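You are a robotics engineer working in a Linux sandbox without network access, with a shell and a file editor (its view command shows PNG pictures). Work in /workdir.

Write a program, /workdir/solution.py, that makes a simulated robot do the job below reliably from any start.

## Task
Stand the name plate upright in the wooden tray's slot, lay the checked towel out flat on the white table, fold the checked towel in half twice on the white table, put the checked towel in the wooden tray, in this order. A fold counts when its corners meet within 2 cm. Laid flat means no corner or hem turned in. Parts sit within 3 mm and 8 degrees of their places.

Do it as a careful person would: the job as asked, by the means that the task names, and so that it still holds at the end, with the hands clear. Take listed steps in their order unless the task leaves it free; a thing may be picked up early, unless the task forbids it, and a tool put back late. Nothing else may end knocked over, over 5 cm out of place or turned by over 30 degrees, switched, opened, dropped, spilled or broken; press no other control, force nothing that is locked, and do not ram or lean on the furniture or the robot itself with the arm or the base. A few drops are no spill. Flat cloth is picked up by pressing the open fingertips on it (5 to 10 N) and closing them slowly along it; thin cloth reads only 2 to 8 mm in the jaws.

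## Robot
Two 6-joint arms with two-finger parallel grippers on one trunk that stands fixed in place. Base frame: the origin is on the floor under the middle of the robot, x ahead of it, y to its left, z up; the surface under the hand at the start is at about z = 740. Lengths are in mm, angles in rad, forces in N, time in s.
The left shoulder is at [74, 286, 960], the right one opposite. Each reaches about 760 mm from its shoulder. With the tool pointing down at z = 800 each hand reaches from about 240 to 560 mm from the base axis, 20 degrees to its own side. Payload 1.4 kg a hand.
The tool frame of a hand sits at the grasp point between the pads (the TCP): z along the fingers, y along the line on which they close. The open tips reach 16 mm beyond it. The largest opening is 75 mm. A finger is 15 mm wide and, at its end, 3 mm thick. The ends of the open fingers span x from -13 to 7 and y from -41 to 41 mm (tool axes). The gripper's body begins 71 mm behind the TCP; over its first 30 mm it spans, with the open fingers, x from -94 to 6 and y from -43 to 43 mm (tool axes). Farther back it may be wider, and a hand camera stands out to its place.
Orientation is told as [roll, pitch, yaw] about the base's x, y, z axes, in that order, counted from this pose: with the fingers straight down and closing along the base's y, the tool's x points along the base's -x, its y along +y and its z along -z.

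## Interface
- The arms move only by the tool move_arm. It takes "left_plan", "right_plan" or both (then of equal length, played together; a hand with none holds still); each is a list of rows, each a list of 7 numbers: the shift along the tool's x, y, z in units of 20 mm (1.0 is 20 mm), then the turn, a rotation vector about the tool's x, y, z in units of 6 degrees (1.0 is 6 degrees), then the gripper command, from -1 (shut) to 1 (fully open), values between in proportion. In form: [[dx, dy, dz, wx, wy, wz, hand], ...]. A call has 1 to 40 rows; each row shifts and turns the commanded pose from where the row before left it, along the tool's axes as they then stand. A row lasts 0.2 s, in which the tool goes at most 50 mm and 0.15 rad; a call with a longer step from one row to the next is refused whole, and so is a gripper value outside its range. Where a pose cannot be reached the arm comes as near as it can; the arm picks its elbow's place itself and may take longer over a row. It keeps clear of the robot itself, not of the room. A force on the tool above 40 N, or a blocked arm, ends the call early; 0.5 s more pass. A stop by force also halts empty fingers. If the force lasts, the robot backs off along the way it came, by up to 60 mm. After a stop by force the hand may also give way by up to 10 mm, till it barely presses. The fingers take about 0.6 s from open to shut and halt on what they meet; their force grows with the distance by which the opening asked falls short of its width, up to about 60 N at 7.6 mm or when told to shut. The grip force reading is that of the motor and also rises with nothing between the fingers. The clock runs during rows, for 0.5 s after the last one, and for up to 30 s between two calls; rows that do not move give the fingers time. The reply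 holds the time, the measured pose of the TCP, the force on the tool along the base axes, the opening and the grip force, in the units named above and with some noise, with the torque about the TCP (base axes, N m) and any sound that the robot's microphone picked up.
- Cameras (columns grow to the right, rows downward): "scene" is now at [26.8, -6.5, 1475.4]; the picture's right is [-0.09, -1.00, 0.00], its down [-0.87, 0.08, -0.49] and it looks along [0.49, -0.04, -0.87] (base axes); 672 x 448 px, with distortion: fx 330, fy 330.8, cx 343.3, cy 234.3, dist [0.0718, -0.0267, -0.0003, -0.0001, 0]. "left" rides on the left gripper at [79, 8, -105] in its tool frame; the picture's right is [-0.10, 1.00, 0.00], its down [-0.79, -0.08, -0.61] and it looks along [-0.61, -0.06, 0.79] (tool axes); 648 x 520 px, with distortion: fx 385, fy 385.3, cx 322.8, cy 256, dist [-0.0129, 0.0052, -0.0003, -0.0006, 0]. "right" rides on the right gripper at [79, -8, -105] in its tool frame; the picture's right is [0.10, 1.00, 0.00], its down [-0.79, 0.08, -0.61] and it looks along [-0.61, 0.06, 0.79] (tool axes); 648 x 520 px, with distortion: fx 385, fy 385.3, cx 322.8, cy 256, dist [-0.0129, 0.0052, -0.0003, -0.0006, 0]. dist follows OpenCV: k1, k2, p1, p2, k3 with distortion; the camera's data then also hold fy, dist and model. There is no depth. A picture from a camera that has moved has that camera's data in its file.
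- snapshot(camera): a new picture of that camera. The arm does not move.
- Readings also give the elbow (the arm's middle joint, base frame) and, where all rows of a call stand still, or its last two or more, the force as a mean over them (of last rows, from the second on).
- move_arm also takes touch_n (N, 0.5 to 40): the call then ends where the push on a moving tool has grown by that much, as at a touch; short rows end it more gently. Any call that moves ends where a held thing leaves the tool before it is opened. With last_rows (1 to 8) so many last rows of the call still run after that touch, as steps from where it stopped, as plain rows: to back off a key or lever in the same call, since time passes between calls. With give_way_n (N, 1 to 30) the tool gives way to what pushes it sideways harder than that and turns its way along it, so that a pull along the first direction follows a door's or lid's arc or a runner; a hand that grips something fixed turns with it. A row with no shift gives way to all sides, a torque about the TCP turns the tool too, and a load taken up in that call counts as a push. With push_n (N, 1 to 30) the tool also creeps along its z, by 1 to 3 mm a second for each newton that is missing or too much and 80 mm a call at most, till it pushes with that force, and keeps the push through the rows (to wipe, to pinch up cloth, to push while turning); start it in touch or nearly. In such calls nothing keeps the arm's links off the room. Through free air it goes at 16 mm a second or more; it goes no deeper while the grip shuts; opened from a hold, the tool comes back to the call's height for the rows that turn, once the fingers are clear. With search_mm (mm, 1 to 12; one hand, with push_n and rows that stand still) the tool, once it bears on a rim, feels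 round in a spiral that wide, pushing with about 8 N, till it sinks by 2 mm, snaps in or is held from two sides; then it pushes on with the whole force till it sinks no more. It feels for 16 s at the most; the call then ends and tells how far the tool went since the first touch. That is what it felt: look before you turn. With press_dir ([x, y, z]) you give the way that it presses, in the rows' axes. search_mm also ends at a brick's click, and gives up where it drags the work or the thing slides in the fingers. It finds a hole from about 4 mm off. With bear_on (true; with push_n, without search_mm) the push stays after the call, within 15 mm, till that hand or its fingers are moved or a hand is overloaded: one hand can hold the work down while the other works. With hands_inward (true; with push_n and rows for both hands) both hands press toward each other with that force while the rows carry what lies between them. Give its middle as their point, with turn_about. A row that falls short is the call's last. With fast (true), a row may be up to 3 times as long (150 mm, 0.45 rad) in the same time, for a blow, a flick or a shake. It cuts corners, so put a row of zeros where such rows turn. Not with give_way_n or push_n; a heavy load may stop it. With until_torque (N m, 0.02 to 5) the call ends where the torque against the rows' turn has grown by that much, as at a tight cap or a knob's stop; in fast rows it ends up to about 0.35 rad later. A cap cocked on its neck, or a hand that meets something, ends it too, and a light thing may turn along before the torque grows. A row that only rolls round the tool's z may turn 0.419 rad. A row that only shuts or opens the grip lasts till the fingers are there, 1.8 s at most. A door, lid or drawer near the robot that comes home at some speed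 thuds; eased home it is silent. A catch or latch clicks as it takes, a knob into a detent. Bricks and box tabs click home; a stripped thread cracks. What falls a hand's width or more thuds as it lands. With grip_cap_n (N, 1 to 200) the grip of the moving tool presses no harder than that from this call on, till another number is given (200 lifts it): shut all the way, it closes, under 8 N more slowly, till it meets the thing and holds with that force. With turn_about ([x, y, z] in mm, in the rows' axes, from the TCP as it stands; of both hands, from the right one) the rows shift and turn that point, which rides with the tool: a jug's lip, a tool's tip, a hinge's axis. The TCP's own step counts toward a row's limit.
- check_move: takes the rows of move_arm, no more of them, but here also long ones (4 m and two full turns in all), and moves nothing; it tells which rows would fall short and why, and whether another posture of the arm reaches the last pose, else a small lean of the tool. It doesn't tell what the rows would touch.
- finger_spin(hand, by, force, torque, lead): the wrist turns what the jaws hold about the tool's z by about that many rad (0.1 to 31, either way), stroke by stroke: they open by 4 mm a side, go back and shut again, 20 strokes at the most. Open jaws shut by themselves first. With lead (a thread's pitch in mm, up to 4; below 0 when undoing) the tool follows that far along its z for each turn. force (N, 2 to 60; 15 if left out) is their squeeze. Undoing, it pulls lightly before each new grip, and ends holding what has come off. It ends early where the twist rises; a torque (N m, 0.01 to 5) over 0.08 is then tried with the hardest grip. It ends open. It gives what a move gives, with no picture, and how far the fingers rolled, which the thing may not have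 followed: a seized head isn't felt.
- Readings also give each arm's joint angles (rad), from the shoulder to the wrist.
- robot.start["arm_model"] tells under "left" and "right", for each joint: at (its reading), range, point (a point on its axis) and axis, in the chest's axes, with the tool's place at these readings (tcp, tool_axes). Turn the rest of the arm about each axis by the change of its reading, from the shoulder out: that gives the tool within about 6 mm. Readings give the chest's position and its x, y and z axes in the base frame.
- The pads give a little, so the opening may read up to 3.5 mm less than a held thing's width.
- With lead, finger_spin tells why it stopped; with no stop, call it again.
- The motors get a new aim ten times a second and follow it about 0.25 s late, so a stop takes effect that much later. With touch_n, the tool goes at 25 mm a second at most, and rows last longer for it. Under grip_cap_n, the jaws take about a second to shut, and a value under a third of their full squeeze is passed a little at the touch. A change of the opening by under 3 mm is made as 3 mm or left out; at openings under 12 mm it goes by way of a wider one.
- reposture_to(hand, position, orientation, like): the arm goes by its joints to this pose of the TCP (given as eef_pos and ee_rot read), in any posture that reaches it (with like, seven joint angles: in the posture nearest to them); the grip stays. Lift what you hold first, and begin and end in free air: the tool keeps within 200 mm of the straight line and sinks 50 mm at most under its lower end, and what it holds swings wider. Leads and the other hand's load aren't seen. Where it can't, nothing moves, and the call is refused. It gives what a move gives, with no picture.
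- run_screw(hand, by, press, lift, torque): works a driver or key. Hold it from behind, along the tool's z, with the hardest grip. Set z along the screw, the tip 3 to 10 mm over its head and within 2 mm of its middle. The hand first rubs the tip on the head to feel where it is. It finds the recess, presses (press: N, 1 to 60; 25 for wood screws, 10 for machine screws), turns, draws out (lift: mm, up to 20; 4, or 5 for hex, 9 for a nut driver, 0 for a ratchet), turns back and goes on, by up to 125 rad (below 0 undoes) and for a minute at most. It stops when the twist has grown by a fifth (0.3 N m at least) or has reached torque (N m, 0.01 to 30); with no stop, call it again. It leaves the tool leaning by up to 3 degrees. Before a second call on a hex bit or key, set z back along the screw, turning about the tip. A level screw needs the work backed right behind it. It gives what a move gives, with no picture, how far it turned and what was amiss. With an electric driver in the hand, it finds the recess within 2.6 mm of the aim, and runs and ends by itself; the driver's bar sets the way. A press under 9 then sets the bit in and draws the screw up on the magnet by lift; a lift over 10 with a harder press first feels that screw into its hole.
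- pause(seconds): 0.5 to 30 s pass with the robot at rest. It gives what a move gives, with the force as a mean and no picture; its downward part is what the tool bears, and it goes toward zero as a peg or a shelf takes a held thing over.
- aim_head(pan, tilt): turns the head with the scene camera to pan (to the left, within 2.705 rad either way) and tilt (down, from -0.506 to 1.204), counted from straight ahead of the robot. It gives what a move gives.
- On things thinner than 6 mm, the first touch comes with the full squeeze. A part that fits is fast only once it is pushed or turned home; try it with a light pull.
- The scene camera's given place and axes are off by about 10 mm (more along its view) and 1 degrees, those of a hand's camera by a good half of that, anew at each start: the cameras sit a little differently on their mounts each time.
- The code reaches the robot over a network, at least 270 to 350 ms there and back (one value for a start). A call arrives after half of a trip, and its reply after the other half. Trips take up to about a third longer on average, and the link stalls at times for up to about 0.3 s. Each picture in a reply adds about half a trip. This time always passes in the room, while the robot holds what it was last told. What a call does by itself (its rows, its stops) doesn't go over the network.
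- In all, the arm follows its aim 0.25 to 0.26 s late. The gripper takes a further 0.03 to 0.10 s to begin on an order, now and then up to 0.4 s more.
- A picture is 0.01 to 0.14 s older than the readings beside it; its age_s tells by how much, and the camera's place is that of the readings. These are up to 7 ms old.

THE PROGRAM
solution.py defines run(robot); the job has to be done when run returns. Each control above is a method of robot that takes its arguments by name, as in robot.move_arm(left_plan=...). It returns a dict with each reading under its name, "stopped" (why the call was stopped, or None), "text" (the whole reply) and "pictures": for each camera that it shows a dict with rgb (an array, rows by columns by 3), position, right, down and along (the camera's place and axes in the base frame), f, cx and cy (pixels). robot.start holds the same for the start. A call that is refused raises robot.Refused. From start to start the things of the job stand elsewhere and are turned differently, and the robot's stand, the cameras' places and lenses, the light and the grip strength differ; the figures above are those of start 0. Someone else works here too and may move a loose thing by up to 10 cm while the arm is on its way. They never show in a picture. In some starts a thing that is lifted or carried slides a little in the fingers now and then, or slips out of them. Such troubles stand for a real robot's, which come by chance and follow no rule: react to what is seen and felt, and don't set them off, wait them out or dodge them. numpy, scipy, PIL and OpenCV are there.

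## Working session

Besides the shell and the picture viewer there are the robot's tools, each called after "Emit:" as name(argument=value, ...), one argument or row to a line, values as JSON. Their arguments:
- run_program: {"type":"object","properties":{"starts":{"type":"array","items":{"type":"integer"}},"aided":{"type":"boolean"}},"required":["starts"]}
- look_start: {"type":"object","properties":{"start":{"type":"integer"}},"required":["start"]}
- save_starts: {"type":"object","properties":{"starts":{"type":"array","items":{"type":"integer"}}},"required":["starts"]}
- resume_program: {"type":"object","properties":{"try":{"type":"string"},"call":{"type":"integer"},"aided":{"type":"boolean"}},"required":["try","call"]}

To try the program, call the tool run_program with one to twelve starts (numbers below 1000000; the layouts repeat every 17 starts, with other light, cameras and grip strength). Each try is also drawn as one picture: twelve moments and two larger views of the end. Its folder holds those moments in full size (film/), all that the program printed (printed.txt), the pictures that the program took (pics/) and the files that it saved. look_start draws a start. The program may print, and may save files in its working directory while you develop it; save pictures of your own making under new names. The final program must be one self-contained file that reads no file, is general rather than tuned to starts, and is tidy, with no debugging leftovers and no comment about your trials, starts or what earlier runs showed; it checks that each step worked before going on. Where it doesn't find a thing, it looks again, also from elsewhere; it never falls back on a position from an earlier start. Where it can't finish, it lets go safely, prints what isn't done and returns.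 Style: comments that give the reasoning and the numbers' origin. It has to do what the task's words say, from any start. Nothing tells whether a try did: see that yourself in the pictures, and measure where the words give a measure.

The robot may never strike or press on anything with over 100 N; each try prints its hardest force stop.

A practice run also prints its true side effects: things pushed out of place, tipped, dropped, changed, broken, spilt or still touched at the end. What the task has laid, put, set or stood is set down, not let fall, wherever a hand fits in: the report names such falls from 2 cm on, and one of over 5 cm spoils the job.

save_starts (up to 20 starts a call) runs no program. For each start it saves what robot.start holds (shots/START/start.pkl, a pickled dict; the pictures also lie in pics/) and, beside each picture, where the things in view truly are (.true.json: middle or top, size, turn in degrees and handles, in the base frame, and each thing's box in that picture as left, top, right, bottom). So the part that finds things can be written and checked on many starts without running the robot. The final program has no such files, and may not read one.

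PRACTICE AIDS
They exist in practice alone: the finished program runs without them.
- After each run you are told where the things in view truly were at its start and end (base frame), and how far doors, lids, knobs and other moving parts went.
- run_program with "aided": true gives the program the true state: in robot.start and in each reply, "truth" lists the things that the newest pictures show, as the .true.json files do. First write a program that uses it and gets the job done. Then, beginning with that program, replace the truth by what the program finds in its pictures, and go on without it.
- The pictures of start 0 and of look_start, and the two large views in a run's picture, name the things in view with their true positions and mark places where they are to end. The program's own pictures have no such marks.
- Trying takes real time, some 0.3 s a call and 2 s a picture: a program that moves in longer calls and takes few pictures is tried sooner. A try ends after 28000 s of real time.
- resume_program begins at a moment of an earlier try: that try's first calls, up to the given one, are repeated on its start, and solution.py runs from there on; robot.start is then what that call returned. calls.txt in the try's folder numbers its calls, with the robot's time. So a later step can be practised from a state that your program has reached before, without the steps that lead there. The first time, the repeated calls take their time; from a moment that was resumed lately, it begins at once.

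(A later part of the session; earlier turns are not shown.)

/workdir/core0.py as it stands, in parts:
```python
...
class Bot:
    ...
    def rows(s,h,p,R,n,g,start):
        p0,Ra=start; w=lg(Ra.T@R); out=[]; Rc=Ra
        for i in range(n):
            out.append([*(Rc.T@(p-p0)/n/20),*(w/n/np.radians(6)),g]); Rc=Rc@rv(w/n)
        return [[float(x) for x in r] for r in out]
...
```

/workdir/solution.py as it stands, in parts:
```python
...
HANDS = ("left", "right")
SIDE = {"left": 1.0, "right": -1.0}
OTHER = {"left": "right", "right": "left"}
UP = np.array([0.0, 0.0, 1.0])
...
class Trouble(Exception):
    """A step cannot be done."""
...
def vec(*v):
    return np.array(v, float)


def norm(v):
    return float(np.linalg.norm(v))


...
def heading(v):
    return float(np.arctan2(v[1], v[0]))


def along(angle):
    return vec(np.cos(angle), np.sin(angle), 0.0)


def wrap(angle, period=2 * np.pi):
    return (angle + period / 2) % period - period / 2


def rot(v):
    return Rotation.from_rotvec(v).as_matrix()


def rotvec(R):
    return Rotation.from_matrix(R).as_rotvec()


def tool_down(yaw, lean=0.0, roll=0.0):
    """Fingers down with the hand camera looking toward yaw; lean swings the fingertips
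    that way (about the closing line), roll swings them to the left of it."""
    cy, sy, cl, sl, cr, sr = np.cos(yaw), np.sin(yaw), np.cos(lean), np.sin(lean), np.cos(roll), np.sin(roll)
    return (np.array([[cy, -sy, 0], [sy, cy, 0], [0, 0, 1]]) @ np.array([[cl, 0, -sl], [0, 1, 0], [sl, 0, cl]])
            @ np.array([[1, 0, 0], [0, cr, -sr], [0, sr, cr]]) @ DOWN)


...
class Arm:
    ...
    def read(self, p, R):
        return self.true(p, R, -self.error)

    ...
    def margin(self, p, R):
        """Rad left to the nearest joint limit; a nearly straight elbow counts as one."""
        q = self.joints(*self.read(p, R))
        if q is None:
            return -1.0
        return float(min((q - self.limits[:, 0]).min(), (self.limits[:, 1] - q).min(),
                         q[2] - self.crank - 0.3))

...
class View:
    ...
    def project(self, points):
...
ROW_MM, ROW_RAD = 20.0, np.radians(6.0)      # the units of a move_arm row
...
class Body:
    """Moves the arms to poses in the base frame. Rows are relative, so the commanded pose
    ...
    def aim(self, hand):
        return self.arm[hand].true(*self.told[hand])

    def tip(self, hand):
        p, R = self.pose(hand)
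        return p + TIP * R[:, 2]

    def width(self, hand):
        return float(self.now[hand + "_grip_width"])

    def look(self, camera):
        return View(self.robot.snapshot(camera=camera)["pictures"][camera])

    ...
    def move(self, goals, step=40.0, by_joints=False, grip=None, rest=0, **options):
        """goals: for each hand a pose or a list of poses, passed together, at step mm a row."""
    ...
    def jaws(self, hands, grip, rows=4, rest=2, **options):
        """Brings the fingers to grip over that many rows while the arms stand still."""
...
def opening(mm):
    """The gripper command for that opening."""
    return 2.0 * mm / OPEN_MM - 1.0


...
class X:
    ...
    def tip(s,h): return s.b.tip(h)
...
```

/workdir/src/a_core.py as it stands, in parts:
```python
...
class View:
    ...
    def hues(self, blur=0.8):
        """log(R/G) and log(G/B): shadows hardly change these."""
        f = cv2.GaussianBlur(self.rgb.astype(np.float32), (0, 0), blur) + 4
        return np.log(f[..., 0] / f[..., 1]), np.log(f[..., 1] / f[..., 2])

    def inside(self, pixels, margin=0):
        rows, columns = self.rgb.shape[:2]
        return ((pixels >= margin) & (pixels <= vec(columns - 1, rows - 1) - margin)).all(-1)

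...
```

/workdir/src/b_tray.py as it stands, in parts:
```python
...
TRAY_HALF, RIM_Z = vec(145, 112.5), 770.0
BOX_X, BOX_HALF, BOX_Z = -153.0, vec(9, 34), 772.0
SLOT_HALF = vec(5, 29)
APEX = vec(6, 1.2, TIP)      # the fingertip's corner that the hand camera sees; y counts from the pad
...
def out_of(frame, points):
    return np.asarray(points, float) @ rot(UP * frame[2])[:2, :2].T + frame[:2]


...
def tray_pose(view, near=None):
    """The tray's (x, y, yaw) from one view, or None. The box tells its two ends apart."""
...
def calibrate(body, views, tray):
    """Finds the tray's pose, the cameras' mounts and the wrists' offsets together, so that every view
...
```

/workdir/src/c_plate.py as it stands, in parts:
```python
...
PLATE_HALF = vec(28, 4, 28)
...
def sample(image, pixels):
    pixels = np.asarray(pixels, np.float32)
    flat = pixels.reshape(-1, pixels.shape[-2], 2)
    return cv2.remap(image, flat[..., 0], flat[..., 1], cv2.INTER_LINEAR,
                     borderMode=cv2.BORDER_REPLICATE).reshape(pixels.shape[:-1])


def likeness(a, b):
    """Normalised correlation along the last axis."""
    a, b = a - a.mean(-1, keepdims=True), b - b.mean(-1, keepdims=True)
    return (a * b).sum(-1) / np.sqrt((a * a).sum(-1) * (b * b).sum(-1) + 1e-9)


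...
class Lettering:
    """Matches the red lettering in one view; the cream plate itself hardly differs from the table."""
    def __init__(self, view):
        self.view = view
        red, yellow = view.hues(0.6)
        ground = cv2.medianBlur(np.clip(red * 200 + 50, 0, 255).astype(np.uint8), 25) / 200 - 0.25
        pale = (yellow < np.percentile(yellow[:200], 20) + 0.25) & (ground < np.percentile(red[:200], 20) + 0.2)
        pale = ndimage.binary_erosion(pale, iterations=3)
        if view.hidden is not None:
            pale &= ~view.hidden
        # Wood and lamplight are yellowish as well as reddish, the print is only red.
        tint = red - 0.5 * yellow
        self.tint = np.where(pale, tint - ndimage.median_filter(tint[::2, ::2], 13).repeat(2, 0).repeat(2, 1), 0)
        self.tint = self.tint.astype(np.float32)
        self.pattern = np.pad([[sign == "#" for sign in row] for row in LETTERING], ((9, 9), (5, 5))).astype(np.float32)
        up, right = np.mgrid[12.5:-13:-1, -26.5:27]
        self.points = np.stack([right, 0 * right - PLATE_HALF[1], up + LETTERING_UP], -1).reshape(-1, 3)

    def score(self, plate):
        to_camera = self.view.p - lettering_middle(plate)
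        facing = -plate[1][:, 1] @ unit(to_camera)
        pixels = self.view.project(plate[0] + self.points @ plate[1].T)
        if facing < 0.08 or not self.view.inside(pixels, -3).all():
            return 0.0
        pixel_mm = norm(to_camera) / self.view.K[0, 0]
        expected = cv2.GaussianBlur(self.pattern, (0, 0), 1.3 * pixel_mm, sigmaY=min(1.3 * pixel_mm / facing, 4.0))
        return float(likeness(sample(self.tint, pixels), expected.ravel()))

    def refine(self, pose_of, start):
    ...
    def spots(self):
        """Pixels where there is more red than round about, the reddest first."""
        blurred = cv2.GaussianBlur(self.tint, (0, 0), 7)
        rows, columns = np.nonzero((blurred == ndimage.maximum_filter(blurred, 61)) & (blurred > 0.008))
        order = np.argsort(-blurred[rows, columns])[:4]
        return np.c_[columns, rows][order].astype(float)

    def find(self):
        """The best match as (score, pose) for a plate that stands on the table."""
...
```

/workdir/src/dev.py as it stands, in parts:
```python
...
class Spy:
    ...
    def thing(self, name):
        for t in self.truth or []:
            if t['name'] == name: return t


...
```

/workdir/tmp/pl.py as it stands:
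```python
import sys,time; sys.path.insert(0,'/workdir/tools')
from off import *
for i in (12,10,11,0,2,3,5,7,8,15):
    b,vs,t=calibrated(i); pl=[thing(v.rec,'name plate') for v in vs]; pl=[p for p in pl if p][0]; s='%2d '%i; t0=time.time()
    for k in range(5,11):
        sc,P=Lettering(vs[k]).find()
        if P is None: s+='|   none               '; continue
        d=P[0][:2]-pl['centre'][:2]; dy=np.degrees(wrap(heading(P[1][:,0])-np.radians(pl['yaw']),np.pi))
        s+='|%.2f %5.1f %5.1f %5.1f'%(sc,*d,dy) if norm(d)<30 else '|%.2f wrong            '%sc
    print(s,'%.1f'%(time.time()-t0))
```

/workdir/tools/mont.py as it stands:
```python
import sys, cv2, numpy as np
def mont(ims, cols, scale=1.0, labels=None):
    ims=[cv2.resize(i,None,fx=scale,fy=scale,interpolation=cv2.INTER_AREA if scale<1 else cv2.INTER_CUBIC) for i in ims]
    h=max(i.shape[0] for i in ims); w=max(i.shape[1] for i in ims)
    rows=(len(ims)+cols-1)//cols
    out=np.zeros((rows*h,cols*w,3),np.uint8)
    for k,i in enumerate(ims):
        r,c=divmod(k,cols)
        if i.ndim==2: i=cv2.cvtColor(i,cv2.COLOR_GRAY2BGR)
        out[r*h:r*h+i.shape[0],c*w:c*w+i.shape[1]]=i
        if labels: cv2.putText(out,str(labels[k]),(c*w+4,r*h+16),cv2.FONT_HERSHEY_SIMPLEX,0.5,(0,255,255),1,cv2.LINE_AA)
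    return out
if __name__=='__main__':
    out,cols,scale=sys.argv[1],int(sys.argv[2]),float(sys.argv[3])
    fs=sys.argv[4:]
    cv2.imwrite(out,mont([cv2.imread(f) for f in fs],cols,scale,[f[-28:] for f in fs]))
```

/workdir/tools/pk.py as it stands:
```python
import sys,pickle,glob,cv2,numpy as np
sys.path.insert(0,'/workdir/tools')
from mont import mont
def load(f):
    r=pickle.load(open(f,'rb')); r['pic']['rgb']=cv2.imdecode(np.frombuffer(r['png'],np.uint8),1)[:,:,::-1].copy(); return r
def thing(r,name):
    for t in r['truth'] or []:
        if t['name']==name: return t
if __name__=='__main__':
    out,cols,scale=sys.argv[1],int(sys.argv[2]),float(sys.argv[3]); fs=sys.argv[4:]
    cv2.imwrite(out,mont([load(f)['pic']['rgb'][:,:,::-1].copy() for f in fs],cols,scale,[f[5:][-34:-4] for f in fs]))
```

View /workdir/tmp/a.png

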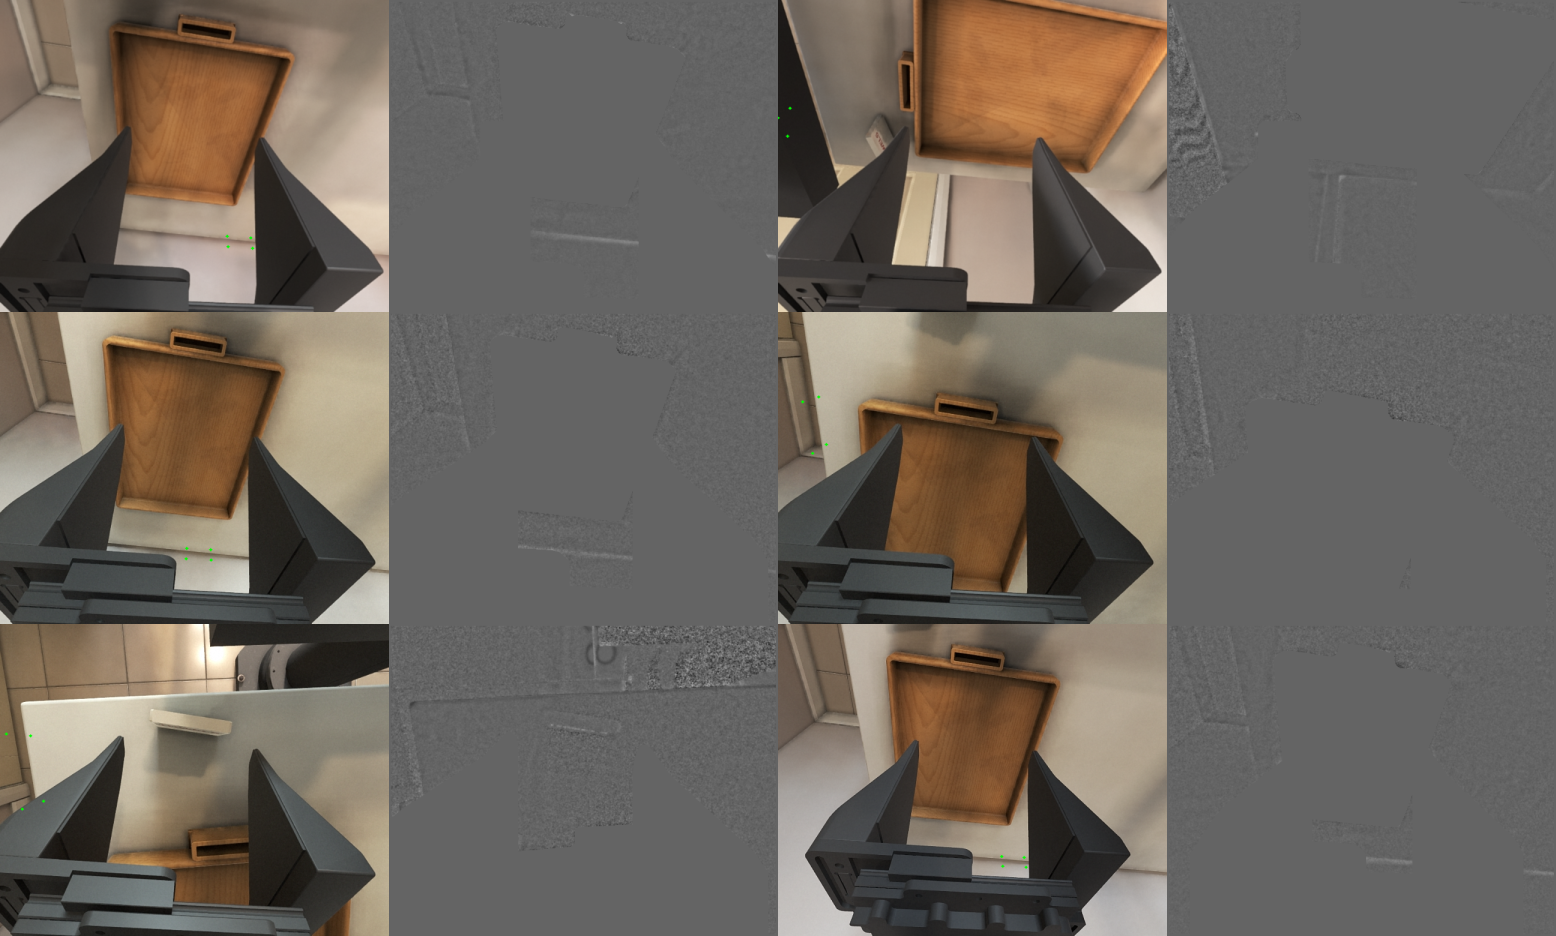

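```bash
cd /workdir; python - <<'P'
s=open('src/c_plate.py').read()
s=s.replace('''        pale = ndimage.binary_erosion(pale, iterations=3)
''','''        pale = ndimage.binary_erosion(pale & (cv2.blur(view.rgb[..., 0], (9, 9)) > 35), iterations=3)
''')
s=s.replace("if facing < 0.08 or not","if facing < 0.08 or norm(to_camera) > 380 or not")
s=s.replace('''        return float(likeness(sample(self.tint, pixels), expected.ravel()))
''','''        seen = sample(self.tint, pixels)
        # The print raises the tint by 0.2 or more; coloured shadows and joints stay far below.
        return float(likeness(seen, expected.ravel())) * min(seen.std() / expected.std() / 0.2, 1.0)
''')
s=s.replace("        blurred = cv2.GaussianBlur(self.tint, (0, 0), 7)\n","        blurred = cv2.GaussianBlur(self.tint[:330], (0, 0), 7)\n")
s+='''

def plate_corners(plate):
    signs = np.array([(a, b, c) for a in (-1, 1) for b in (-1, 1) for c in (-1, 1)])
    return plate[0] + (signs * PLATE_HALF) @ plate[1].T


def fit_outline(view, image, corners_of, spread, reaches):
    """Draws the outline of a convex thing to the edges where image falls off outward. corners_of
    gives its corners for a change of pose; spread is the change to be expected. Returns the change
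    and the share of the outline that lies on a clear edge."""
    x = np.zeros(len(spread))
    for reach in reaches:
        start = view.project(corners_of(x * spread))
        hull = cv2.convexHull(start.astype(np.float32), returnPoints=False).ravel()
        ends, shares = [], []
        for a, b in zip(hull, np.roll(hull, -1)):
            length = norm(start[b] - start[a])
            shares += list(np.arange(3, length - 2, 2.0) / length)
            ends += [(a, b)] * (len(shares) - len(ends))
        (a, b), shares = np.array(ends).T, np.array(shares)[:, None]
        points = start[a] + shares * (start[b] - start[a])
        normals = (start[b] - start[a])[:, ::-1] * (1, -1) / np.linalg.norm(start[b] - start[a], axis=1)[:, None]
        offsets = np.arange(-reach - 1, reach + 1.01, 0.25)
        profiles = sample(image, points[:, None] + offsets[:, None] * normals[:, None])
        falls = ndimage.uniform_filter1d(profiles[:, :-8] - profiles[:, 8:], 3, axis=1)
        edges = offsets[4:-4][falls.argmax(1)]
        weights = np.clip(falls.max(1) / 0.2, 0, 1) * view.inside(points, 3)

        def residuals(x):
            now = view.project(corners_of(x * spread))
            moved = ((now[a] + shares * (now[b] - now[a]) - points) * normals).sum(1)
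            return np.r_[0.5 * weights * (moved - edges), x]

        fit = optimize.least_squares(residuals, x, loss="soft_l1", f_scale=0.1 * reach)
        x = fit.x
    return x * spread, float(np.mean((np.abs(fit.fun[:len(edges)]) < 0.6) & (weights > 0.6)))


def find_slot(view, tray):
    """The middle of the slot's dark mouth and the tray's yaw, or None."""
    def corners_of(change):
        frame = np.r_[out_of(tray, (BOX_X, 0)) + change[:2], tray[2] + change[3]]
        return np.c_[out_of(frame, SLOT_HALF * [(1, 1), (1, -1), (-1, -1), (-1, 1)]), [BOX_Z + change[2]] * 4]

    red = cv2.GaussianBlur(view.rgb[..., 0].astype(np.float32), (0, 0), 0.8)
    around = view.project(corners_of(np.zeros(4))).mean(0) + np.mgrid[-70:71:3, -30:31:3].T.reshape(-1, 2)
    image = -red / np.percentile(sample(red, around), 70)
    change, share = fit_outline(view, image, corners_of, vec(4, 4, 3, 0.04), (14, 8, 4, 2))
    return (corners_of(change).mean(0), tray[2] + change[3]) if share > 0.7 else None


def find_held_plate(view, guess):
    """The pose of the plate in the jaws, seen against the wood, which reflects little blue; or None."""
    def pose_of(change):
        return guess[0] + guess[1] @ change[:3], guess[1] @ rot(change[3:])

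    blue = cv2.GaussianBlur(view.rgb[..., 2].astype(np.float32), (0, 0), 0.8)
    yellow = view.hues()[1]
    wood = np.median(blue[yellow > np.percentile(yellow, 70)])
    image = np.minimum(blue / wood, 2.2) / 2
    change, share = fit_outline(view, image, lambda change: plate_corners(pose_of(change)),
                                vec(1.5, 3, 4, 0.08, 0.03, 0.06), (24, 14, 8, 4, 2))
    return pose_of(change) if share > 0.6 else None
'''
open('src/c_plate.py','w').write(s)
s=open('src/b_tray.py').read()
s=s.replace("BOX_X, BOX_HALF, BOX_Z = -153.0, vec(9, 34), 772.0","BOX_X, BOX_HALF, BOX_Z = -153.5, vec(8.8, 33), 772.0").replace("SLOT_HALF = vec(5, 29)","SLOT_HALF = vec(4.75, 28.75)")
open('src/b_tray.py','w').write(s)
P
cat > src/j_job.py <<'E'


# ---------------------------------------------------------------- the robot at the table

HEAD_TILT = 1.05           # with the head straight, the scene camera then sees the whole table


class Station:
    """The robot with calibrated cameras, and where the tray stands."""

    def __init__(self, robot):
        self.robot, self.body = robot, Body(robot)
        self.tray = None

    def park(self, hands=HANDS):
        """Beside the table's near corners the arms hide nothing from the scene camera."""
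        goals = {h: (vec(250, SIDE[h] * 520, 980), tool_down(SIDE[h] * np.pi / 4)) for h in hands}
        goals = {h: goal for h, goal in goals.items() if norm(self.body.aim(h)[0] - goal[0]) > 15}
        if goals:
            self.body.move(goals, step=45, by_joints=True)

    def hand_view(self, hand, tip, yaw, lean=0.0):
        pose = self.body.arm[hand].reach(tip, np.radians(yaw), np.radians(lean))
        if pose is None:
            return None
        self.body.move({hand: pose}, step=45, by_joints=True, grip=1.0)
        return self.body.look(hand)

    def head_view(self, pan=0.0):
        self.robot.aim_head(pan=float(pan), tilt=HEAD_TILT)
        return self.body.look("scene")

    def find_tray(self):
        """With the head straight first, then turned to either side."""
        for pan in (0.0, -0.6, 0.6, -0.3):
            view = self.head_view(pan)
            tray = tray_pose(view)
            if tray is not None:
                return tray, view
        raise Trouble("the wooden tray is not to be seen")

    def survey(self):
        """Shows the tray to all three cameras and calibrates them on it. Turning the head brings the
        tray to the part of the scene picture where the towel will be."""
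        self.park()
        for _ in range(3):
            tray, first = self.find_tray()
            x, y, side = tray[0], tray[1], np.sign(tray[1])
            self.near = "left" if side > 0 else "right"
            far = OTHER[self.near]
            views = [first] + [self.head_view(heading(tray) + side * turn) for turn in (-0.1, 0.45)]
            self.robot.aim_head(pan=0.0, tilt=HEAD_TILT)
            bare = vec(x - 110, y - side * 300, 880)       # table only behind the fingertips
            views += [self.hand_view(far, bare, side * 20),
                      self.hand_view(far, vec(x - 130, side * min(abs(y) - 130, 130), 1000), side * 45, 5),
                      self.hand_view(far, vec(x - 20, side * min(abs(y) - 200, 150), 950), side * 95, 10)]
            self.park([far])
            views += [self.hand_view(self.near, vec(x - 130, y, 950), 0),
                      self.hand_view(self.near, bare, -side * 10),
                      self.hand_view(self.near, vec(x - 80, y - side * 50, 930), side * 90),
                      self.hand_view(self.near, vec(x - 130, y, 840), 0, -15)]
            self.park([self.near])
            if norm((self.find_tray()[0] - tray) * (1, 1, 150)) > 5:
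                continue                                    # it was moved meanwhile
            self.tray, misses = calibrate(self.body, [v for v in views if v is not None], tray)
            if len(misses) >= 6 and np.median(misses) < 3:
                return
        raise Trouble("the cameras do not agree on the tray")

    def clear(self, hand, poses, grip):
        """Whether the arm passes these poses without meeting a limit or the robot's stand."""
        if min(self.body.arm[hand].margin(*pose) for pose in poses) < 0.1:
            return False
        rows, (p0, R0) = [], self.body.told[hand]
        for p, R in (self.body.arm[hand].read(*pose) for pose in poses):
            rows.append([float(v) for v in np.r_[R0.T @ (p - p0) / ROW_MM, rotvec(R0.T @ R) / ROW_RAD, grip]])
            p0, R0 = p, R
        return "fall short" not in self.robot.check_move(**{hand + "_plan": rows})["text"]


# ---------------------------------------------------------------- step 1: the name plate

PAD = vec(-3, 0, 8)        # the middle of the pads' last 16 mm, tool axes
PLATE_GRIP = vec(0, 0, 16)     # 12 mm under the top edge: the fingertips stay above the slot's box


class PlateWork:
    """The plate is held by its two narrow edges: so the hand gets to it even under the stand's
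    overhang, and its camera sees the plate's foot and the slot together."""

    def __init__(self, station):
        self.station, self.body, self.hand = station, station.body, station.near

    def search(self):
        """Looks along the strip before the tray, then along the rest of the table."""
        x, y, side = self.station.tray[0], self.station.tray[1], SIDE[self.hand]
        for back, aside in ((110, 20), (110, 110), (110, -70), (150, 60), (150, -30), (60, 200), (150, 200),
                            (110, -160), (0, 110), (0, 200), (110, 300), (0, 300), (110, 400), (0, 400)):
            view = self.station.hand_view(self.hand, vec(max(x - back, 270), y - side * aside, 865), side * 90)
            score, plate = (0, None) if view is None else Lettering(view).find()
            if score > 0.65:
                return plate
        return None

    def grasp_pose(self, plate, lean):
        yaw = wrap(heading(plate[1][:, 1]) - self.station.tray[2], np.pi) + self.station.tray[2]
        R = tool_down(yaw, lean)
        return plate[0] + plate[1] @ PLATE_GRIP - R @ PAD, R

    def choose_lean(self, plate):
        """Leaning the hand away from the robot keeps its camera clear of the stand."""
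        for lean in np.radians([-15, -21, -27, -33, -8, 0, 10]):
            p, R = self.grasp_pose(plate, lean)
            above = p + 45 * UP
            if self.station.clear(self.hand, [(above + vec(40, 0, 20), R), (above - vec(6, 0, 0), R), (p - vec(6, 0, 0), R)], 1.0):
                return lean
        raise Trouble("the name plate is out of reach")

    def pick_up(self):
        """Returns the plate's pose in tool axes, or None if it isn't in the hand."""
        body, hand = self.body, self.hand
        plate = self.search()
        if plate is None:
            raise Trouble("the name plate is not to be seen")
        start = self.station.body.arm[hand].reach(body.tip(hand) + 10 * UP, 0.0, -0.2)
        body.move({hand: start}, by_joints=True)
        lean = self.choose_lean(plate)
        for _ in range(3):
            p, R = self.grasp_pose(plate, lean)
            way = [(p + vec(40, 0, 65), R)] if norm(body.aim(hand)[0] - p) > 80 else []
            body.move({hand: way + [(p + 36 * UP, R)]}, step=30, by_joints=True, rest=1)
            score, seen = Lettering(body.look(hand)).find()
            print("hover", score, seen and seen[0] - plate[0])
            if score < 0.5:
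                return None
            shift, plate = norm(seen[0] - plate[0]), seen
            if shift < 10:
                break
        p, R = self.grasp_pose(plate, lean)
        body.move({hand: (p + 30 * UP, R)}, step=15)
        self.settle((p + 30 * UP, R))
        body.move({hand: (body.aim(hand)[0] - 30 * UP, body.aim(hand)[1])}, step=8, rest=1)
        body.jaws([hand], opening(2 * PLATE_HALF[0] - 10), rows=8)
        body.jaws([hand], -1.0, rows=1, rest=1)
        p, R = body.pose(hand)
        held = R.T @ (plate[0] - p) * (1, 0, 1), R.T @ plate[1]
        body.move({hand: (body.aim(hand)[0] + 44 * UP, body.aim(hand)[1])}, step=12)
        return held if self.holding() else None

    def holding(self):
        return abs(self.body.width(self.hand) - 2 * PLATE_HALF[0] + 1.5) < 4

    def settle(self, goal, tolerance=0.35):
        """Friction leaves the hand a few mm off its aim, so the aim is moved till the reading is right."""
        body, hand = self.body, self.hand
        for _ in range(5):
            (p, R), (aim, axes) = body.pose(hand), body.aim(hand)
            off, turn = goal[0] - p, rotvec(goal[1] @ R.T)
            if norm(off * (1, 1, 0.3)) < tolerance and norm(turn) < 0.006:
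                break
            body.move({hand: (aim + 0.8 * off, rot(0.8 * turn) @ axes)}, rest=1)

    def carry_pose(self, held, foot, yaw):
        """The hand's pose that holds the plate upright across yaw, with its foot's middle at foot."""
        across = heading((self.body.pose(self.hand)[1] @ held[1])[:, 1])
        R = rot(UP * (across + wrap(yaw - across, np.pi) - np.pi / 2)) @ held[1].T
        return foot + PLATE_HALF[2] * UP - R @ held[0], R

    def insert(self, held):
        body, hand, tray = self.body, self.hand, self.station.tray
        ahead = along(tray[2])
        mouth = np.r_[out_of(tray, (BOX_X, 0)), BOX_Z]
        body.move({hand: self.carry_pose(held, mouth + 36 * ahead + 12 * UP, tray[2])}, step=20, rest=1)
        view = body.look(hand)
        p, R = view.tool
        plate = find_held_plate(view, (p + R @ held[0], R @ held[1]))
        slot = find_slot(view, tray)
        print("slot", slot and (slot[0] - mouth, np.degrees(slot[1] - tray[2])), "plate", plate and (R.T @ (plate[0] - p) - held[0], np.degrees(rotvec(held[1].T @ R.T @ plate[1]))))
        if plate:
            held = R.T @ (plate[0] - p), R.T @ plate[1]
        goal = self.carry_pose(held, slot[0] + 5 * UP, slot[1])
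        body.move({hand: goal}, step=10)
        self.settle(goal)
        print("off", body.pose(hand)[0] - goal[0])
        body.look(hand)
        for k in range(4):
            body.move({hand: (body.aim(hand)[0] - 9 * UP, body.aim(hand)[1])}, step=3)
            print("down", body.pose(hand)[0] - goal[0], np.array(body.now[hand + "_wrist_force"]), self.station.robot.thing("name plate")["centre"])
            if body.pose(hand)[0][2] - body.aim(hand)[0][2] > 8:
                break
        body.look(hand)
        body.jaws([hand], 1.0)
        body.move({hand: (body.aim(hand)[0] + 50 * UP, body.aim(hand)[1])}, step=15)
        body.look(hand)
E
cat > exp.py <<'E'

def run(robot):
    r=Spy(robot,False); s=Station(r); s.survey()
    print('tray',s.tray[:2]-r.thing('linen tray')['top'][:2],np.degrees(s.tray[2]).round(2))
    _pickle.dump((s.tray,s.body.mount,{h:s.body.arm[h].error for h in HANDS},s.body.fingers),open('cal.pkl','wb'))
    w=PlateWork(s); held=w.pick_up(); print('w',s.body.width('right'))
    if held: w.insert(held)
E
cat > tools/build.sh <<'E'
#!/bin/bash
cd /workdir; cat src/[a-y]_*.py src/dev.py ${1:-exp.py} > solution.py; python -m py_compile solution.py
E
chmod +x tools/build.sh; tools/build.sh; python tmp/pl.py
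```

```text
12 |   none               |0.81  -3.6  -3.3  -1.5|   none               |   none               |0.72  -4.0  -5.6  -0.6|0.15 wrong             1.8
10 |   none               |0.35 wrong            |0.89  -3.6  -3.3   0.3|0.86  -3.6  -3.8   0.5|0.89  -5.5  -3.0  -0.3|   none                1.8
11 |   none               |0.89  -1.8  -3.2   0.9|0.89  -3.9   0.4  -0.6|   none               |0.88  -4.3   1.4  -0.0|0.10 wrong             1.8
 0 |   none               |0.91  -5.5  -4.1  -0.0|0.28 wrong            |   none               |   none               |0.25 wrong             2.1
 2 |   none               |0.93  -0.3  -2.1   0.3|   none               |0.86  -2.7   1.3   0.3|0.10   0.4   5.9 -23.6|0.19 wrong             2.0
 3 |   none               |0.89  -1.4  -1.8  -0.4|0.72  -2.4   1.9   0.2|0.82  -3.0   1.7  -0.8|0.80  -3.5   0.2  -0.5|0.19 wrong             2.0
 5 |   none               |0.88  -0.5   1.2  -1.3|0.69  -1.5   3.5  -0.8|   none               |0.85  -2.3  -4.3  -0.6|   none                1.7
 7 |   none               |0.91  -1.3  -0.4   0.0|0.41  -0.5   1.3  -1.9|0.63   2.4  10.1   0.3|0.65   4.0   0.9  -0.1|0.90  -1.0   1.2   0.0 1.8
 8 |   none               |0.91   0.4   0.4   0.5|   none               |0.18   1.4   6.7  -8.8|0.92   0.7   1.8   0.2|0.87  -1.0   3.4   0.6 1.7
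15 |0.26 wrong            |0.90   0.2  -3.3   0.6|   none               |   none               |0.89   0.3  -0.6  -0.5|0.11 wrong             1.8
```

Emit:
run_program(
  starts=[0,1,4,5,6,9,11,12,13,14,15,16],
  aided=true,
)

```text
start 0: the program ran to its end; ended at 98 s after 59 calls; force stops 0; side effects: none; picture: runs/025_start0/film.png
truly, at the start (base frame, mm): name plate middle [210.0, -448.0, 768.0], turned -102.0 degrees; checked towel middle [447.0, 238.0, 759.0], its own corners [[408.0, 245.0, 741.0], [339.0, 164.0, 770.0], [445.0, 144.0, 741.0], [608.0, 287.0, 741.0]], 30% lying open; white table top [480.0, -55.0, 740.0], turned -90.0 degrees; linen tray top [470.0, -420.0, 746.0], turned -90.0 degrees; wooden tray middle [461.0, -420.0, 755.0], turned -90.0 degrees
truly, at the end (base frame, mm): name plate middle [317.0, -419.0, 774.0], turned -90.0 degrees; checked towel middle [447.0, 238.0, 759.0], its own corners [[408.0, 245.0, 741.0], [339.0, 164.0, 770.0], [445.0, 144.0, 741.0], [608.0, 287.0, 741.0]], 30% lying open; white table top [480.0, -55.0, 740.0], turned -90.0 degrees; linen tray top [470.0, -420.0, 746.0], turned -90.0 degrees; wooden tray middle [461.0, -420.0, 755.0], turned -90.0 degrees
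tray [-3.7 -1.4] -0.6
hover 0.8584520816802979 [4.  7.7 0. ]
w 55.1
slot (array([ 0.8,  1. , -0.1]), np.float64(0.14587869982623042)) plate (array([ 0.2, -0. , -2.2]), array([-1.1, -0.5,  0.1]))
off [-1.8  0.9 -1. ]
down [ 1.4 -0.5 -6. ] [-0.5  0.1  1.3] [317.0, -419.0, 797.0]
down [  1.1  -0.7 -14.3] [-0.2 -0.3  0.4] [316.0, -419.0, 789.0]
down [  1.3  -0.5 -24.1] [-0.4  0.4  0.7] [316.0, -419.0, 779.0]
down [  0.9  -1.1 -29.5] [-0.9  0.9  3.7] [316.0, -419.0, 774.0]

start 1: the program ran to its end; ended at 92 s after 57 calls; force stops 0; side effects: none; picture: runs/025_start1/film.png
truly, at the start (base frame, mm): name plate middle [319.0, -364.0, 768.0], turned -89.0 degrees; checked towel middle [547.0, 238.0, 759.0], its own corners [[508.0, 245.0, 741.0], [439.0, 164.0, 770.0], [545.0, 144.0, 741.0], [708.0, 287.0, 741.0]], 30% lying open; white table top [580.0, -55.0, 740.0], turned -90.0 degrees; linen tray top [570.0, -420.0, 746.0], turned -90.0 degrees; wooden tray middle [561.0, -420.0, 755.0], turned -90.0 degrees
truly, at the end (base frame, mm): name plate middle [374.0, -444.0, 744.0], turned -91.0 degrees; checked towel middle [547.0, 238.0, 759.0], its own corners [[508.0, 245.0, 741.0], [439.0, 164.0, 770.0], [545.0, 144.0, 741.0], [708.0, 287.0, 741.0]], 30% lying open; white table top [580.0, -55.0, 740.0], turned -90.0 degrees; linen tray top [570.0, -420.0, 746.0], turned -90.0 degrees; wooden tray middle [561.0, -420.0, 755.0], turned -90.0 degrees
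tray [-3.7 -3.3] -0.67
hover 0.8137164115905762 [-1.7 -2.4  0. ]
w 55.1
slot (array([ 0.4, -2. , -1.9]), np.float64(0.27717602312464107)) plate (array([-1. , -0.1,  1.4]), array([-0.7, -0. ,  0.2]))
off [ 1.2 -0.7  0.4]
down [ 2.1 -1.4 -5.5] [ 4.3 -0.3  0.7] [418.0, -421.0, 798.0]
down [ 2.4 -1.  -6.1] [3.5 0.2 4.9] [418.0, -421.0, 798.0]

start 4: the program ran to its end; ended at 104 s after 59 calls; force stops 0; side effects: none; picture: runs/025_start4/film.png
truly, at the start (base frame, mm): name plate middle [249.0, -356.0, 768.0], turned -122.0 degrees; checked towel middle [447.0, 388.0, 759.0], its own corners [[408.0, 395.0, 741.0], [339.0, 314.0, 770.0], [445.0, 294.0, 741.0], [608.0, 437.0, 741.0]], 30% lying open; white table top [480.0, 95.0, 740.0], turned -90.0 degrees; linen tray top [470.0, -270.0, 746.0], turned -90.0 degrees; wooden tray middle [461.0, -270.0, 755.0], turned -90.0 degrees
truly, at the end (base frame, mm): name plate middle [317.0, -270.0, 774.0], turned -90.0 degrees; checked towel middle [447.0, 388.0, 759.0], its own corners [[408.0, 395.0, 741.0], [339.0, 314.0, 770.0], [445.0, 294.0, 741.0], [608.0, 437.0, 741.0]], 30% lying open; white table top [480.0, 95.0, 740.0], turned -90.0 degrees; linen tray top [470.0, -270.0, 746.0], turned -90.0 degrees; wooden tray middle [461.0, -270.0, 755.0], turned -90.0 degrees
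tray [-3.1 -0.6] -0.18
hover 0.8551983833312988 [5.9 4.4 0. ]
w 55.1
slot (array([0.6, 1.5, 0.9]), np.float64(0.1237929605274678)) plate (array([-0.1,  0.1, -0.8]), array([-2.5, -0.3, -0.4]))
off [-0.1 -0.2 -0.2]
down [-0.2 -0.8 -6.8] [-2.2 -0.6  0.2] [313.0, -271.0, 799.0]
down [  1.1  -0.4 -15.6] [-0.9 -0.3  0.5] [314.0, -271.0, 790.0]
down [  1.2  -0.1 -24.3] [ 0.4 -0.5  0.1] [315.0, -270.0, 781.0]
down [  1.5  -1.  -31.2] [ 0.3 -0.3  3.3] [315.0, -270.0, 774.0]

start 5: the program ran to its end; ended at 64 s after 34 calls; force stops 0; side effects: none; picture: runs/025_start5/film.png
truly, at the start (base frame, mm): name plate middle [238.0, -357.0, 768.0], turned -58.0 degrees; checked towel middle [447.0, 238.0, 759.0], its own corners [[408.0, 245.0, 741.0], [339.0, 164.0, 770.0], [445.0, 144.0, 741.0], [608.0, 287.0, 741.0]], 30% lying open; white table top [480.0, -55.0, 740.0], turned -90.0 degrees; linen tray top [470.0, -420.0, 746.0], turned -90.0 degrees; wooden tray middle [461.0, -420.0, 755.0], turned -90.0 degrees
truly, at the end (base frame, mm): name plate middle [238.0, -357.0, 768.0], turned -58.0 degrees; checked towel middle [447.0, 238.0, 759.0], its own corners [[408.0, 245.0, 741.0], [339.0, 164.0, 770.0], [445.0, 144.0, 741.0], [608.0, 287.0, 741.0]], 30% lying open; white table top [480.0, -55.0, 740.0], turned -90.0 degrees; linen tray top [470.0, -420.0, 746.0], turned -90.0 degrees; wooden tray middle [461.0, -420.0, 755.0], turned -90.0 degrees
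tray [-1.6  0.9] -0.07
hover 0.3989526033401489 [-0.5 -0.6  0. ]
w 74.9

start 6: the program ran to its end; ended at 99 s after 59 calls; force stops 0; side effects: none; picture: runs/025_start6/film.png
truly, at the start (base frame, mm): name plate middle [207.0, -370.0, 768.0], turned -91.0 degrees; checked towel middle [447.0, 288.0, 759.0], its own corners [[408.0, 295.0, 741.0], [339.0, 214.0, 770.0], [445.0, 194.0, 741.0], [608.0, 337.0, 741.0]], 30% lying open; white table top [480.0, -5.0, 740.0], turned -90.0 degrees; linen tray top [470.0, -370.0, 746.0], turned -90.0 degrees; wooden tray middle [461.0, -370.0, 755.0], turned -90.0 degrees
truly, at the end (base frame, mm): name plate middle [316.0, -369.0, 774.0], turned -90.0 degrees; checked towel middle [447.0, 288.0, 759.0], its own corners [[408.0, 295.0, 741.0], [339.0, 214.0, 770.0], [445.0, 194.0, 741.0], [608.0, 337.0, 741.0]], 30% lying open; white table top [480.0, -5.0, 740.0], turned -90.0 degrees; linen tray top [470.0, -370.0, 746.0], turned -90.0 degrees; wooden tray middle [461.0, -370.0, 755.0], turned -90.0 degrees
tray [-5.1 -7.1] -0.77
hover 0.5001243948936462 [ 4.6 13.9  0. ]
hover 0.663581907749176 [-0.3 -9.9  0. ]
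w 55.1
slot (array([1. , 2.2, 0.3]), np.float64(0.36247997735550896)) plate (array([ 1.2,  0. , -1.1]), array([-1.4, -0.9, -0.1]))
off [-0.1 -0.3 -0.2]
down [ 2.  -1.  -5.7] [-1.8  0.4  0.9] [317.0, -370.0, 799.0]
down [ 2.6 -0.7 -6.6] [1.3 0.3 5.6] [317.0, -370.0, 798.0]

start 9: the program ran to its end; ended at 94 s after 57 calls; force stops 0; side effects: none; picture: runs/025_start9/film.png
truly, at the start (base frame, mm): name plate middle [276.0, -302.0, 768.0], turned -74.0 degrees; checked towel middle [497.0, 288.0, 759.0], its own corners [[458.0, 295.0, 741.0], [389.0, 214.0, 770.0], [495.0, 194.0, 741.0], [658.0, 337.0, 741.0]], 30% lying open; white table top [530.0, -5.0, 740.0], turned -90.0 degrees; linen tray top [520.0, -370.0, 746.0], turned -90.0 degrees; wooden tray middle [511.0, -370.0, 755.0], turned -90.0 degrees
truly, at the end (base frame, mm): name plate middle [315.0, -392.0, 744.0], turned -113.0 degrees; checked towel middle [497.0, 288.0, 759.0], its own corners [[458.0, 295.0, 741.0], [389.0, 214.0, 770.0], [495.0, 194.0, 741.0], [658.0, 337.0, 741.0]], 30% lying open; white table top [530.0, -5.0, 740.0], turned -90.0 degrees; linen tray top [520.0, -370.0, 746.0], turned -90.0 degrees; wooden tray middle [511.0, -370.0, 755.0], turned -90.0 degrees
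tray [-1.1  0.1] -0.16
hover 0.8883476853370667 [0.8 7.3 0. ]
w 55.0
slot (array([ 0.4,  0.2, -1.2]), np.float64(0.3605041357269056)) plate (array([ 0.7,  0. , -0.4]), array([-0.8,  0.2, -0.3]))
off [-0.  -0.3  0.3]
down [ 4.3 -1.3 -5.1] [ 3.  -0.7  1.3] [369.0, -372.0, 798.0]
down [ 4.5 -1.4 -5.6] [ 0.1 -0.4  5.7] [369.0, -372.0, 798.0]

start 11: the program crashed; ended at 59 s after 36 calls; force stops 0; side effects: none; picture: runs/025_start11/film.png
truly, at the start (base frame, mm): name plate middle [181.0, -220.0, 768.0], turned -94.0 degrees; checked towel middle [397.0, 388.0, 759.0], its own corners [[358.0, 395.0, 741.0], [289.0, 314.0, 770.0], [395.0, 294.0, 741.0], [558.0, 437.0, 741.0]], 30% lying open; white table top [430.0, 95.0, 740.0], turned -90.0 degrees; linen tray top [420.0, -270.0, 746.0], turned -90.0 degrees; wooden tray middle [411.0, -270.0, 755.0], turned -90.0 degrees
truly, at the end (base frame, mm): name plate middle [181.0, -220.0, 768.0], turned -94.0 degrees; checked towel middle [397.0, 388.0, 759.0], its own corners [[358.0, 395.0, 741.0], [289.0, 314.0, 770.0], [395.0, 294.0, 741.0], [558.0, 437.0, 741.0]], 30% lying open; white table top [430.0, 95.0, 740.0], turned -90.0 degrees; linen tray top [420.0, -270.0, 746.0], turned -90.0 degrees; wooden tray middle [411.0, -270.0, 755.0], turned -90.0 degrees
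tray [-3.6 -1.6] -0.4
Traceback (most recent call last):
  File "solution.py", line 868, in run
    w=PlateWork(s); held=w.pick_up(); print('w',s.body.width('right'))
                         ~~~~~~~~~^^
  File "solution.py", line 753, in pick_up
    lean = self.choose_lean(plate)
  File "solution.py", line 743, in choose_lean
    raise Trouble("the name plate is out of reach")
<run_path>.Trouble: the name plate is out of reach

start 12: the program ran to its end; ended at 61 s after 32 calls; force stops 0; side effects: none; picture: runs/025_start12/film.png
truly, at the start (base frame, mm): name plate middle [221.0, -362.0, 768.0], turned -64.0 degrees; checked towel middle [447.0, 288.0, 759.0], its own corners [[408.0, 295.0, 741.0], [339.0, 214.0, 770.0], [445.0, 194.0, 741.0], [608.0, 337.0, 741.0]], 30% lying open; white table top [480.0, -5.0, 740.0], turned -90.0 degrees; linen tray top [470.0, -370.0, 746.0], turned -90.0 degrees; wooden tray middle [461.0, -370.0, 755.0], turned -90.0 degrees
truly, at the end (base frame, mm): name plate middle [221.0, -362.0, 768.0], turned -64.0 degrees; checked towel middle [447.0, 288.0, 759.0], its own corners [[408.0, 295.0, 741.0], [339.0, 214.0, 770.0], [445.0, 194.0, 741.0], [608.0, 337.0, 741.0]], 30% lying open; white table top [480.0, -5.0, 740.0], turned -90.0 degrees; linen tray top [470.0, -370.0, 746.0], turned -90.0 degrees; wooden tray middle [461.0, -370.0, 755.0], turned -90.0 degrees
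tray [-3.9 -3.8] -0.57
hover 0.33239954710006714 [  4.2 -14.2   0. ]
w 75.0

start 13: the program ran to its end; ended at 98 s after 59 calls; force stops 0; side effects: none; picture: runs/025_start13/film.png
truly, at the start (base frame, mm): name plate middle [269.0, -336.0, 768.0], turned -80.0 degrees; checked towel middle [447.0, 388.0, 759.0], its own corners [[408.0, 395.0, 741.0], [339.0, 314.0, 770.0], [445.0, 294.0, 741.0], [608.0, 437.0, 741.0]], 30% lying open; white table top [480.0, 95.0, 740.0], turned -90.0 degrees; linen tray top [470.0, -270.0, 746.0], turned -90.0 degrees; wooden tray middle [461.0, -270.0, 755.0], turned -90.0 degrees
truly, at the end (base frame, mm): name plate middle [316.0, -270.0, 774.0], turned -90.0 degrees; checked towel middle [447.0, 388.0, 759.0], its own corners [[408.0, 395.0, 741.0], [339.0, 314.0, 770.0], [445.0, 294.0, 741.0], [608.0, 437.0, 741.0]], 30% lying open; white table top [480.0, 95.0, 740.0], turned -90.0 degrees; linen tray top [470.0, -270.0, 746.0], turned -90.0 degrees; wooden tray middle [461.0, -270.0, 755.0], turned -90.0 degrees
tray [-7.8 -9.1] -1.2
hover 0.8381652235984802 [0.5 6.  0. ]
w 55.2
slot (array([0.6, 4.6, 1.7]), np.float64(0.15322336470443712)) plate (array([ 1.3, -0.1, -3.7]), array([-2. , -0.6, -0.3]))
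off [-0.3  0.  -0.5]
down [ 0.6  0.1 -6.7] [1.2 0.6 1. ] [315.0, -271.0, 796.0]
down [  1.    0.2 -15.2] [0.4 0.  0.7] [316.0, -270.0, 787.0]
down [  1.    0.1 -24. ] [-0.8 -0.2  0.5] [316.0, -270.0, 779.0]
down [  1.1   0.4 -28.7] [-1.3 -0.4  4.4] [316.0, -270.0, 774.0]

start 14: the program ran to its end; ended at 96 s after 56 calls; force stops 0; side effects: none; picture: runs/025_start14/film.png
truly, at the start (base frame, mm): name plate middle [335.0, -290.0, 768.0], turned -83.0 degrees; checked towel middle [547.0, 338.0, 759.0], its own corners [[508.0, 345.0, 741.0], [439.0, 264.0, 770.0], [545.0, 244.0, 741.0], [708.0, 387.0, 741.0]], 30% lying open; white table top [580.0, 45.0, 740.0], turned -90.0 degrees; linen tray top [570.0, -320.0, 746.0], turned -90.0 degrees; wooden tray middle [561.0, -320.0, 755.0], turned -90.0 degrees
truly, at the end (base frame, mm): name plate middle [417.0, -321.0, 774.0], turned -90.0 degrees; checked towel middle [547.0, 338.0, 759.0], its own corners [[508.0, 345.0, 741.0], [439.0, 264.0, 770.0], [545.0, 244.0, 741.0], [708.0, 387.0, 741.0]], 30% lying open; white table top [580.0, 45.0, 740.0], turned -90.0 degrees; linen tray top [570.0, -320.0, 746.0], turned -90.0 degrees; wooden tray middle [561.0, -320.0, 755.0], turned -90.0 degrees
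tray [-5.1 -0.7] -0.31
hover 0.5538620948791504 [2.6 6.2 0. ]
w 55.1
slot (array([ 0.8, -0.8,  0.6]), np.float64(-0.11044106735932807)) plate (array([ 0.9,  0.3, -1.8]), array([-2. , -0.1,  0.5]))
off [-0.2  0.2  0.2]
down [ 1.   0.3 -4.8] [ 0.5 -0.9  0.8] [415.0, -320.0, 799.0]
down [  0.8   1.  -13.7] [ 2.4  0.6 -0.4] [415.0, -320.0, 790.0]
down [  1.2  -0.1 -21.9] [ 0.1 -0.4 -0.1] [415.0, -320.0, 782.0]
down [  1.2  -0.1 -29.7] [-0.3 -0.3  2.3] [415.0, -320.0, 774.0]

start 15: the program ran to its end; ended at 99 s after 58 calls; force stops 0; side effects: none; picture: runs/025_start15/film.png
truly, at the start (base frame, mm): name plate middle [215.0, -257.0, 768.0], turned -102.0 degrees; checked towel middle [447.0, 338.0, 759.0], its own corners [[408.0, 345.0, 741.0], [339.0, 264.0, 770.0], [445.0, 244.0, 741.0], [608.0, 387.0, 741.0]], 30% lying open; white table top [480.0, 45.0, 740.0], turned -90.0 degrees; linen tray top [470.0, -320.0, 746.0], turned -90.0 degrees; wooden tray middle [461.0, -320.0, 755.0], turned -90.0 degrees
truly, at the end (base frame, mm): name plate middle [317.0, -321.0, 774.0], turned -90.0 degrees; checked towel middle [447.0, 338.0, 759.0], its own corners [[408.0, 345.0, 741.0], [339.0, 264.0, 770.0], [445.0, 244.0, 741.0], [608.0, 387.0, 741.0]], 30% lying open; white table top [480.0, 45.0, 740.0], turned -90.0 degrees; linen tray top [470.0, -320.0, 746.0], turned -90.0 degrees; wooden tray middle [461.0, -320.0, 755.0], turned -90.0 degrees
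tray [-3.6 -1.9] -0.4
hover 0.6672425270080566 [5.1 5.4 0. ]
w 55.0
slot (array([0.2, 0.6, 2.7]), np.float64(0.006319599414410515)) plate (array([ 1.9,  0.1, -3.3]), array([-1.7, -0.6, -0.1]))
off [ 0.4 -0.   0.2]
down [ 1.4 -0.1 -6.5] [-0.1  0.3 -0.7] [316.0, -321.0, 797.0]
down [  1.6   0.5 -15.4] [-0.1  0.1  0.2] [316.0, -321.0, 788.0]
down [  1.4  -0.  -24.2] [-0.3  0.3 -0.4] [316.0, -321.0, 780.0]
down [  1.3  -0.2 -30. ] [-0.1  0.3  3.1] [316.0, -321.0, 774.0]

start 16: the program ran to its end; ended at 151 s after 86 calls; force stops 0; side effects: none; picture: runs/025_start16/film.png
truly, at the start (base frame, mm): name plate middle [251.0, -455.0, 768.0], turned -66.0 degrees; checked towel middle [447.0, 238.0, 759.0], its own corners [[408.0, 245.0, 741.0], [339.0, 164.0, 770.0], [445.0, 144.0, 741.0], [608.0, 287.0, 741.0]], 30% lying open; white table top [480.0, -55.0, 740.0], turned -90.0 degrees; linen tray top [470.0, -420.0, 746.0], turned -90.0 degrees; wooden tray middle [461.0, -420.0, 755.0], turned -90.0 degrees
truly, at the end (base frame, mm): name plate middle [251.0, -455.0, 768.0], turned -66.0 degrees; checked towel middle [447.0, 238.0, 759.0], its own corners [[408.0, 245.0, 741.0], [339.0, 164.0, 770.0], [445.0, 144.0, 741.0], [608.0, 287.0, 741.0]], 30% lying open; white table top [480.0, -55.0, 740.0], turned -90.0 degrees; linen tray top [470.0, -420.0, 746.0], turned -90.0 degrees; wooden tray middle [461.0, -420.0, 755.0], turned -90.0 degrees
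tray [4.6 2.9] 0.45
hover 0.17644833028316498 [-75.5  24.    0. ]
w 75.1
```

```bash
cd /workdir; f(){ ls runs/025_start$1/s*right.pkl | sed -n "$2p"; }; ls runs/025_start16/ runs/025_start9 | tr '\n' ' '; python tools/pk.py tmp/a.png 4 0.72 $(f 5 5) $(f 5 6) $(f 12 5) $(f 12 6) $(f 16 5) $(f 16 6) $(f 16 '$') $(f 6 6) $(f 9 7,10)  $(f 0 7,10)
```

```text
runs/025_start16/: cal.pkl calls.txt film film.png pics printed.txt s003_scene.pkl s005_scene.pkl s007_scene.pkl s010_left.pkl s012_left.pkl s014_left.pkl s017_right.pkl s019_right.pkl s021_right.pkl s023_right.pkl s026_scene.pkl s028_scene.pkl s030_scene.pkl s032_scene.pkl s035_left.pkl s037_left.pkl s039_left.pkl s042_right.pkl s044_right.pkl s046_right.pkl s048_right.pkl s051_scene.pkl s053_scene.pkl s055_scene.pkl s057_scene.pkl s060_left.pkl s062_left.pkl s064_left.pkl s067_right.pkl s069_right.pkl s071_right.pkl s073_right.pkl s076_scene.pkl s078_right.pkl s080_right.pkl s082_right.pkl s086_right.pkl solution.py  runs/025_start9: cal.pkl calls.txt film film.png pics printed.txt s003_scene.pkl s005_scene.pkl s007_scene.pkl s010_left.pkl s012_left.pkl s014_left.pkl s017_right.pkl s019_right.pkl s021_right.pkl s023_right.pkl s026_scene.pkl s028_right.pkl s030_right.pkl s034_right.pkl s046_right.pkl s051_right.pkl s054_right.pkl s057_right.pkl solution.py 
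```

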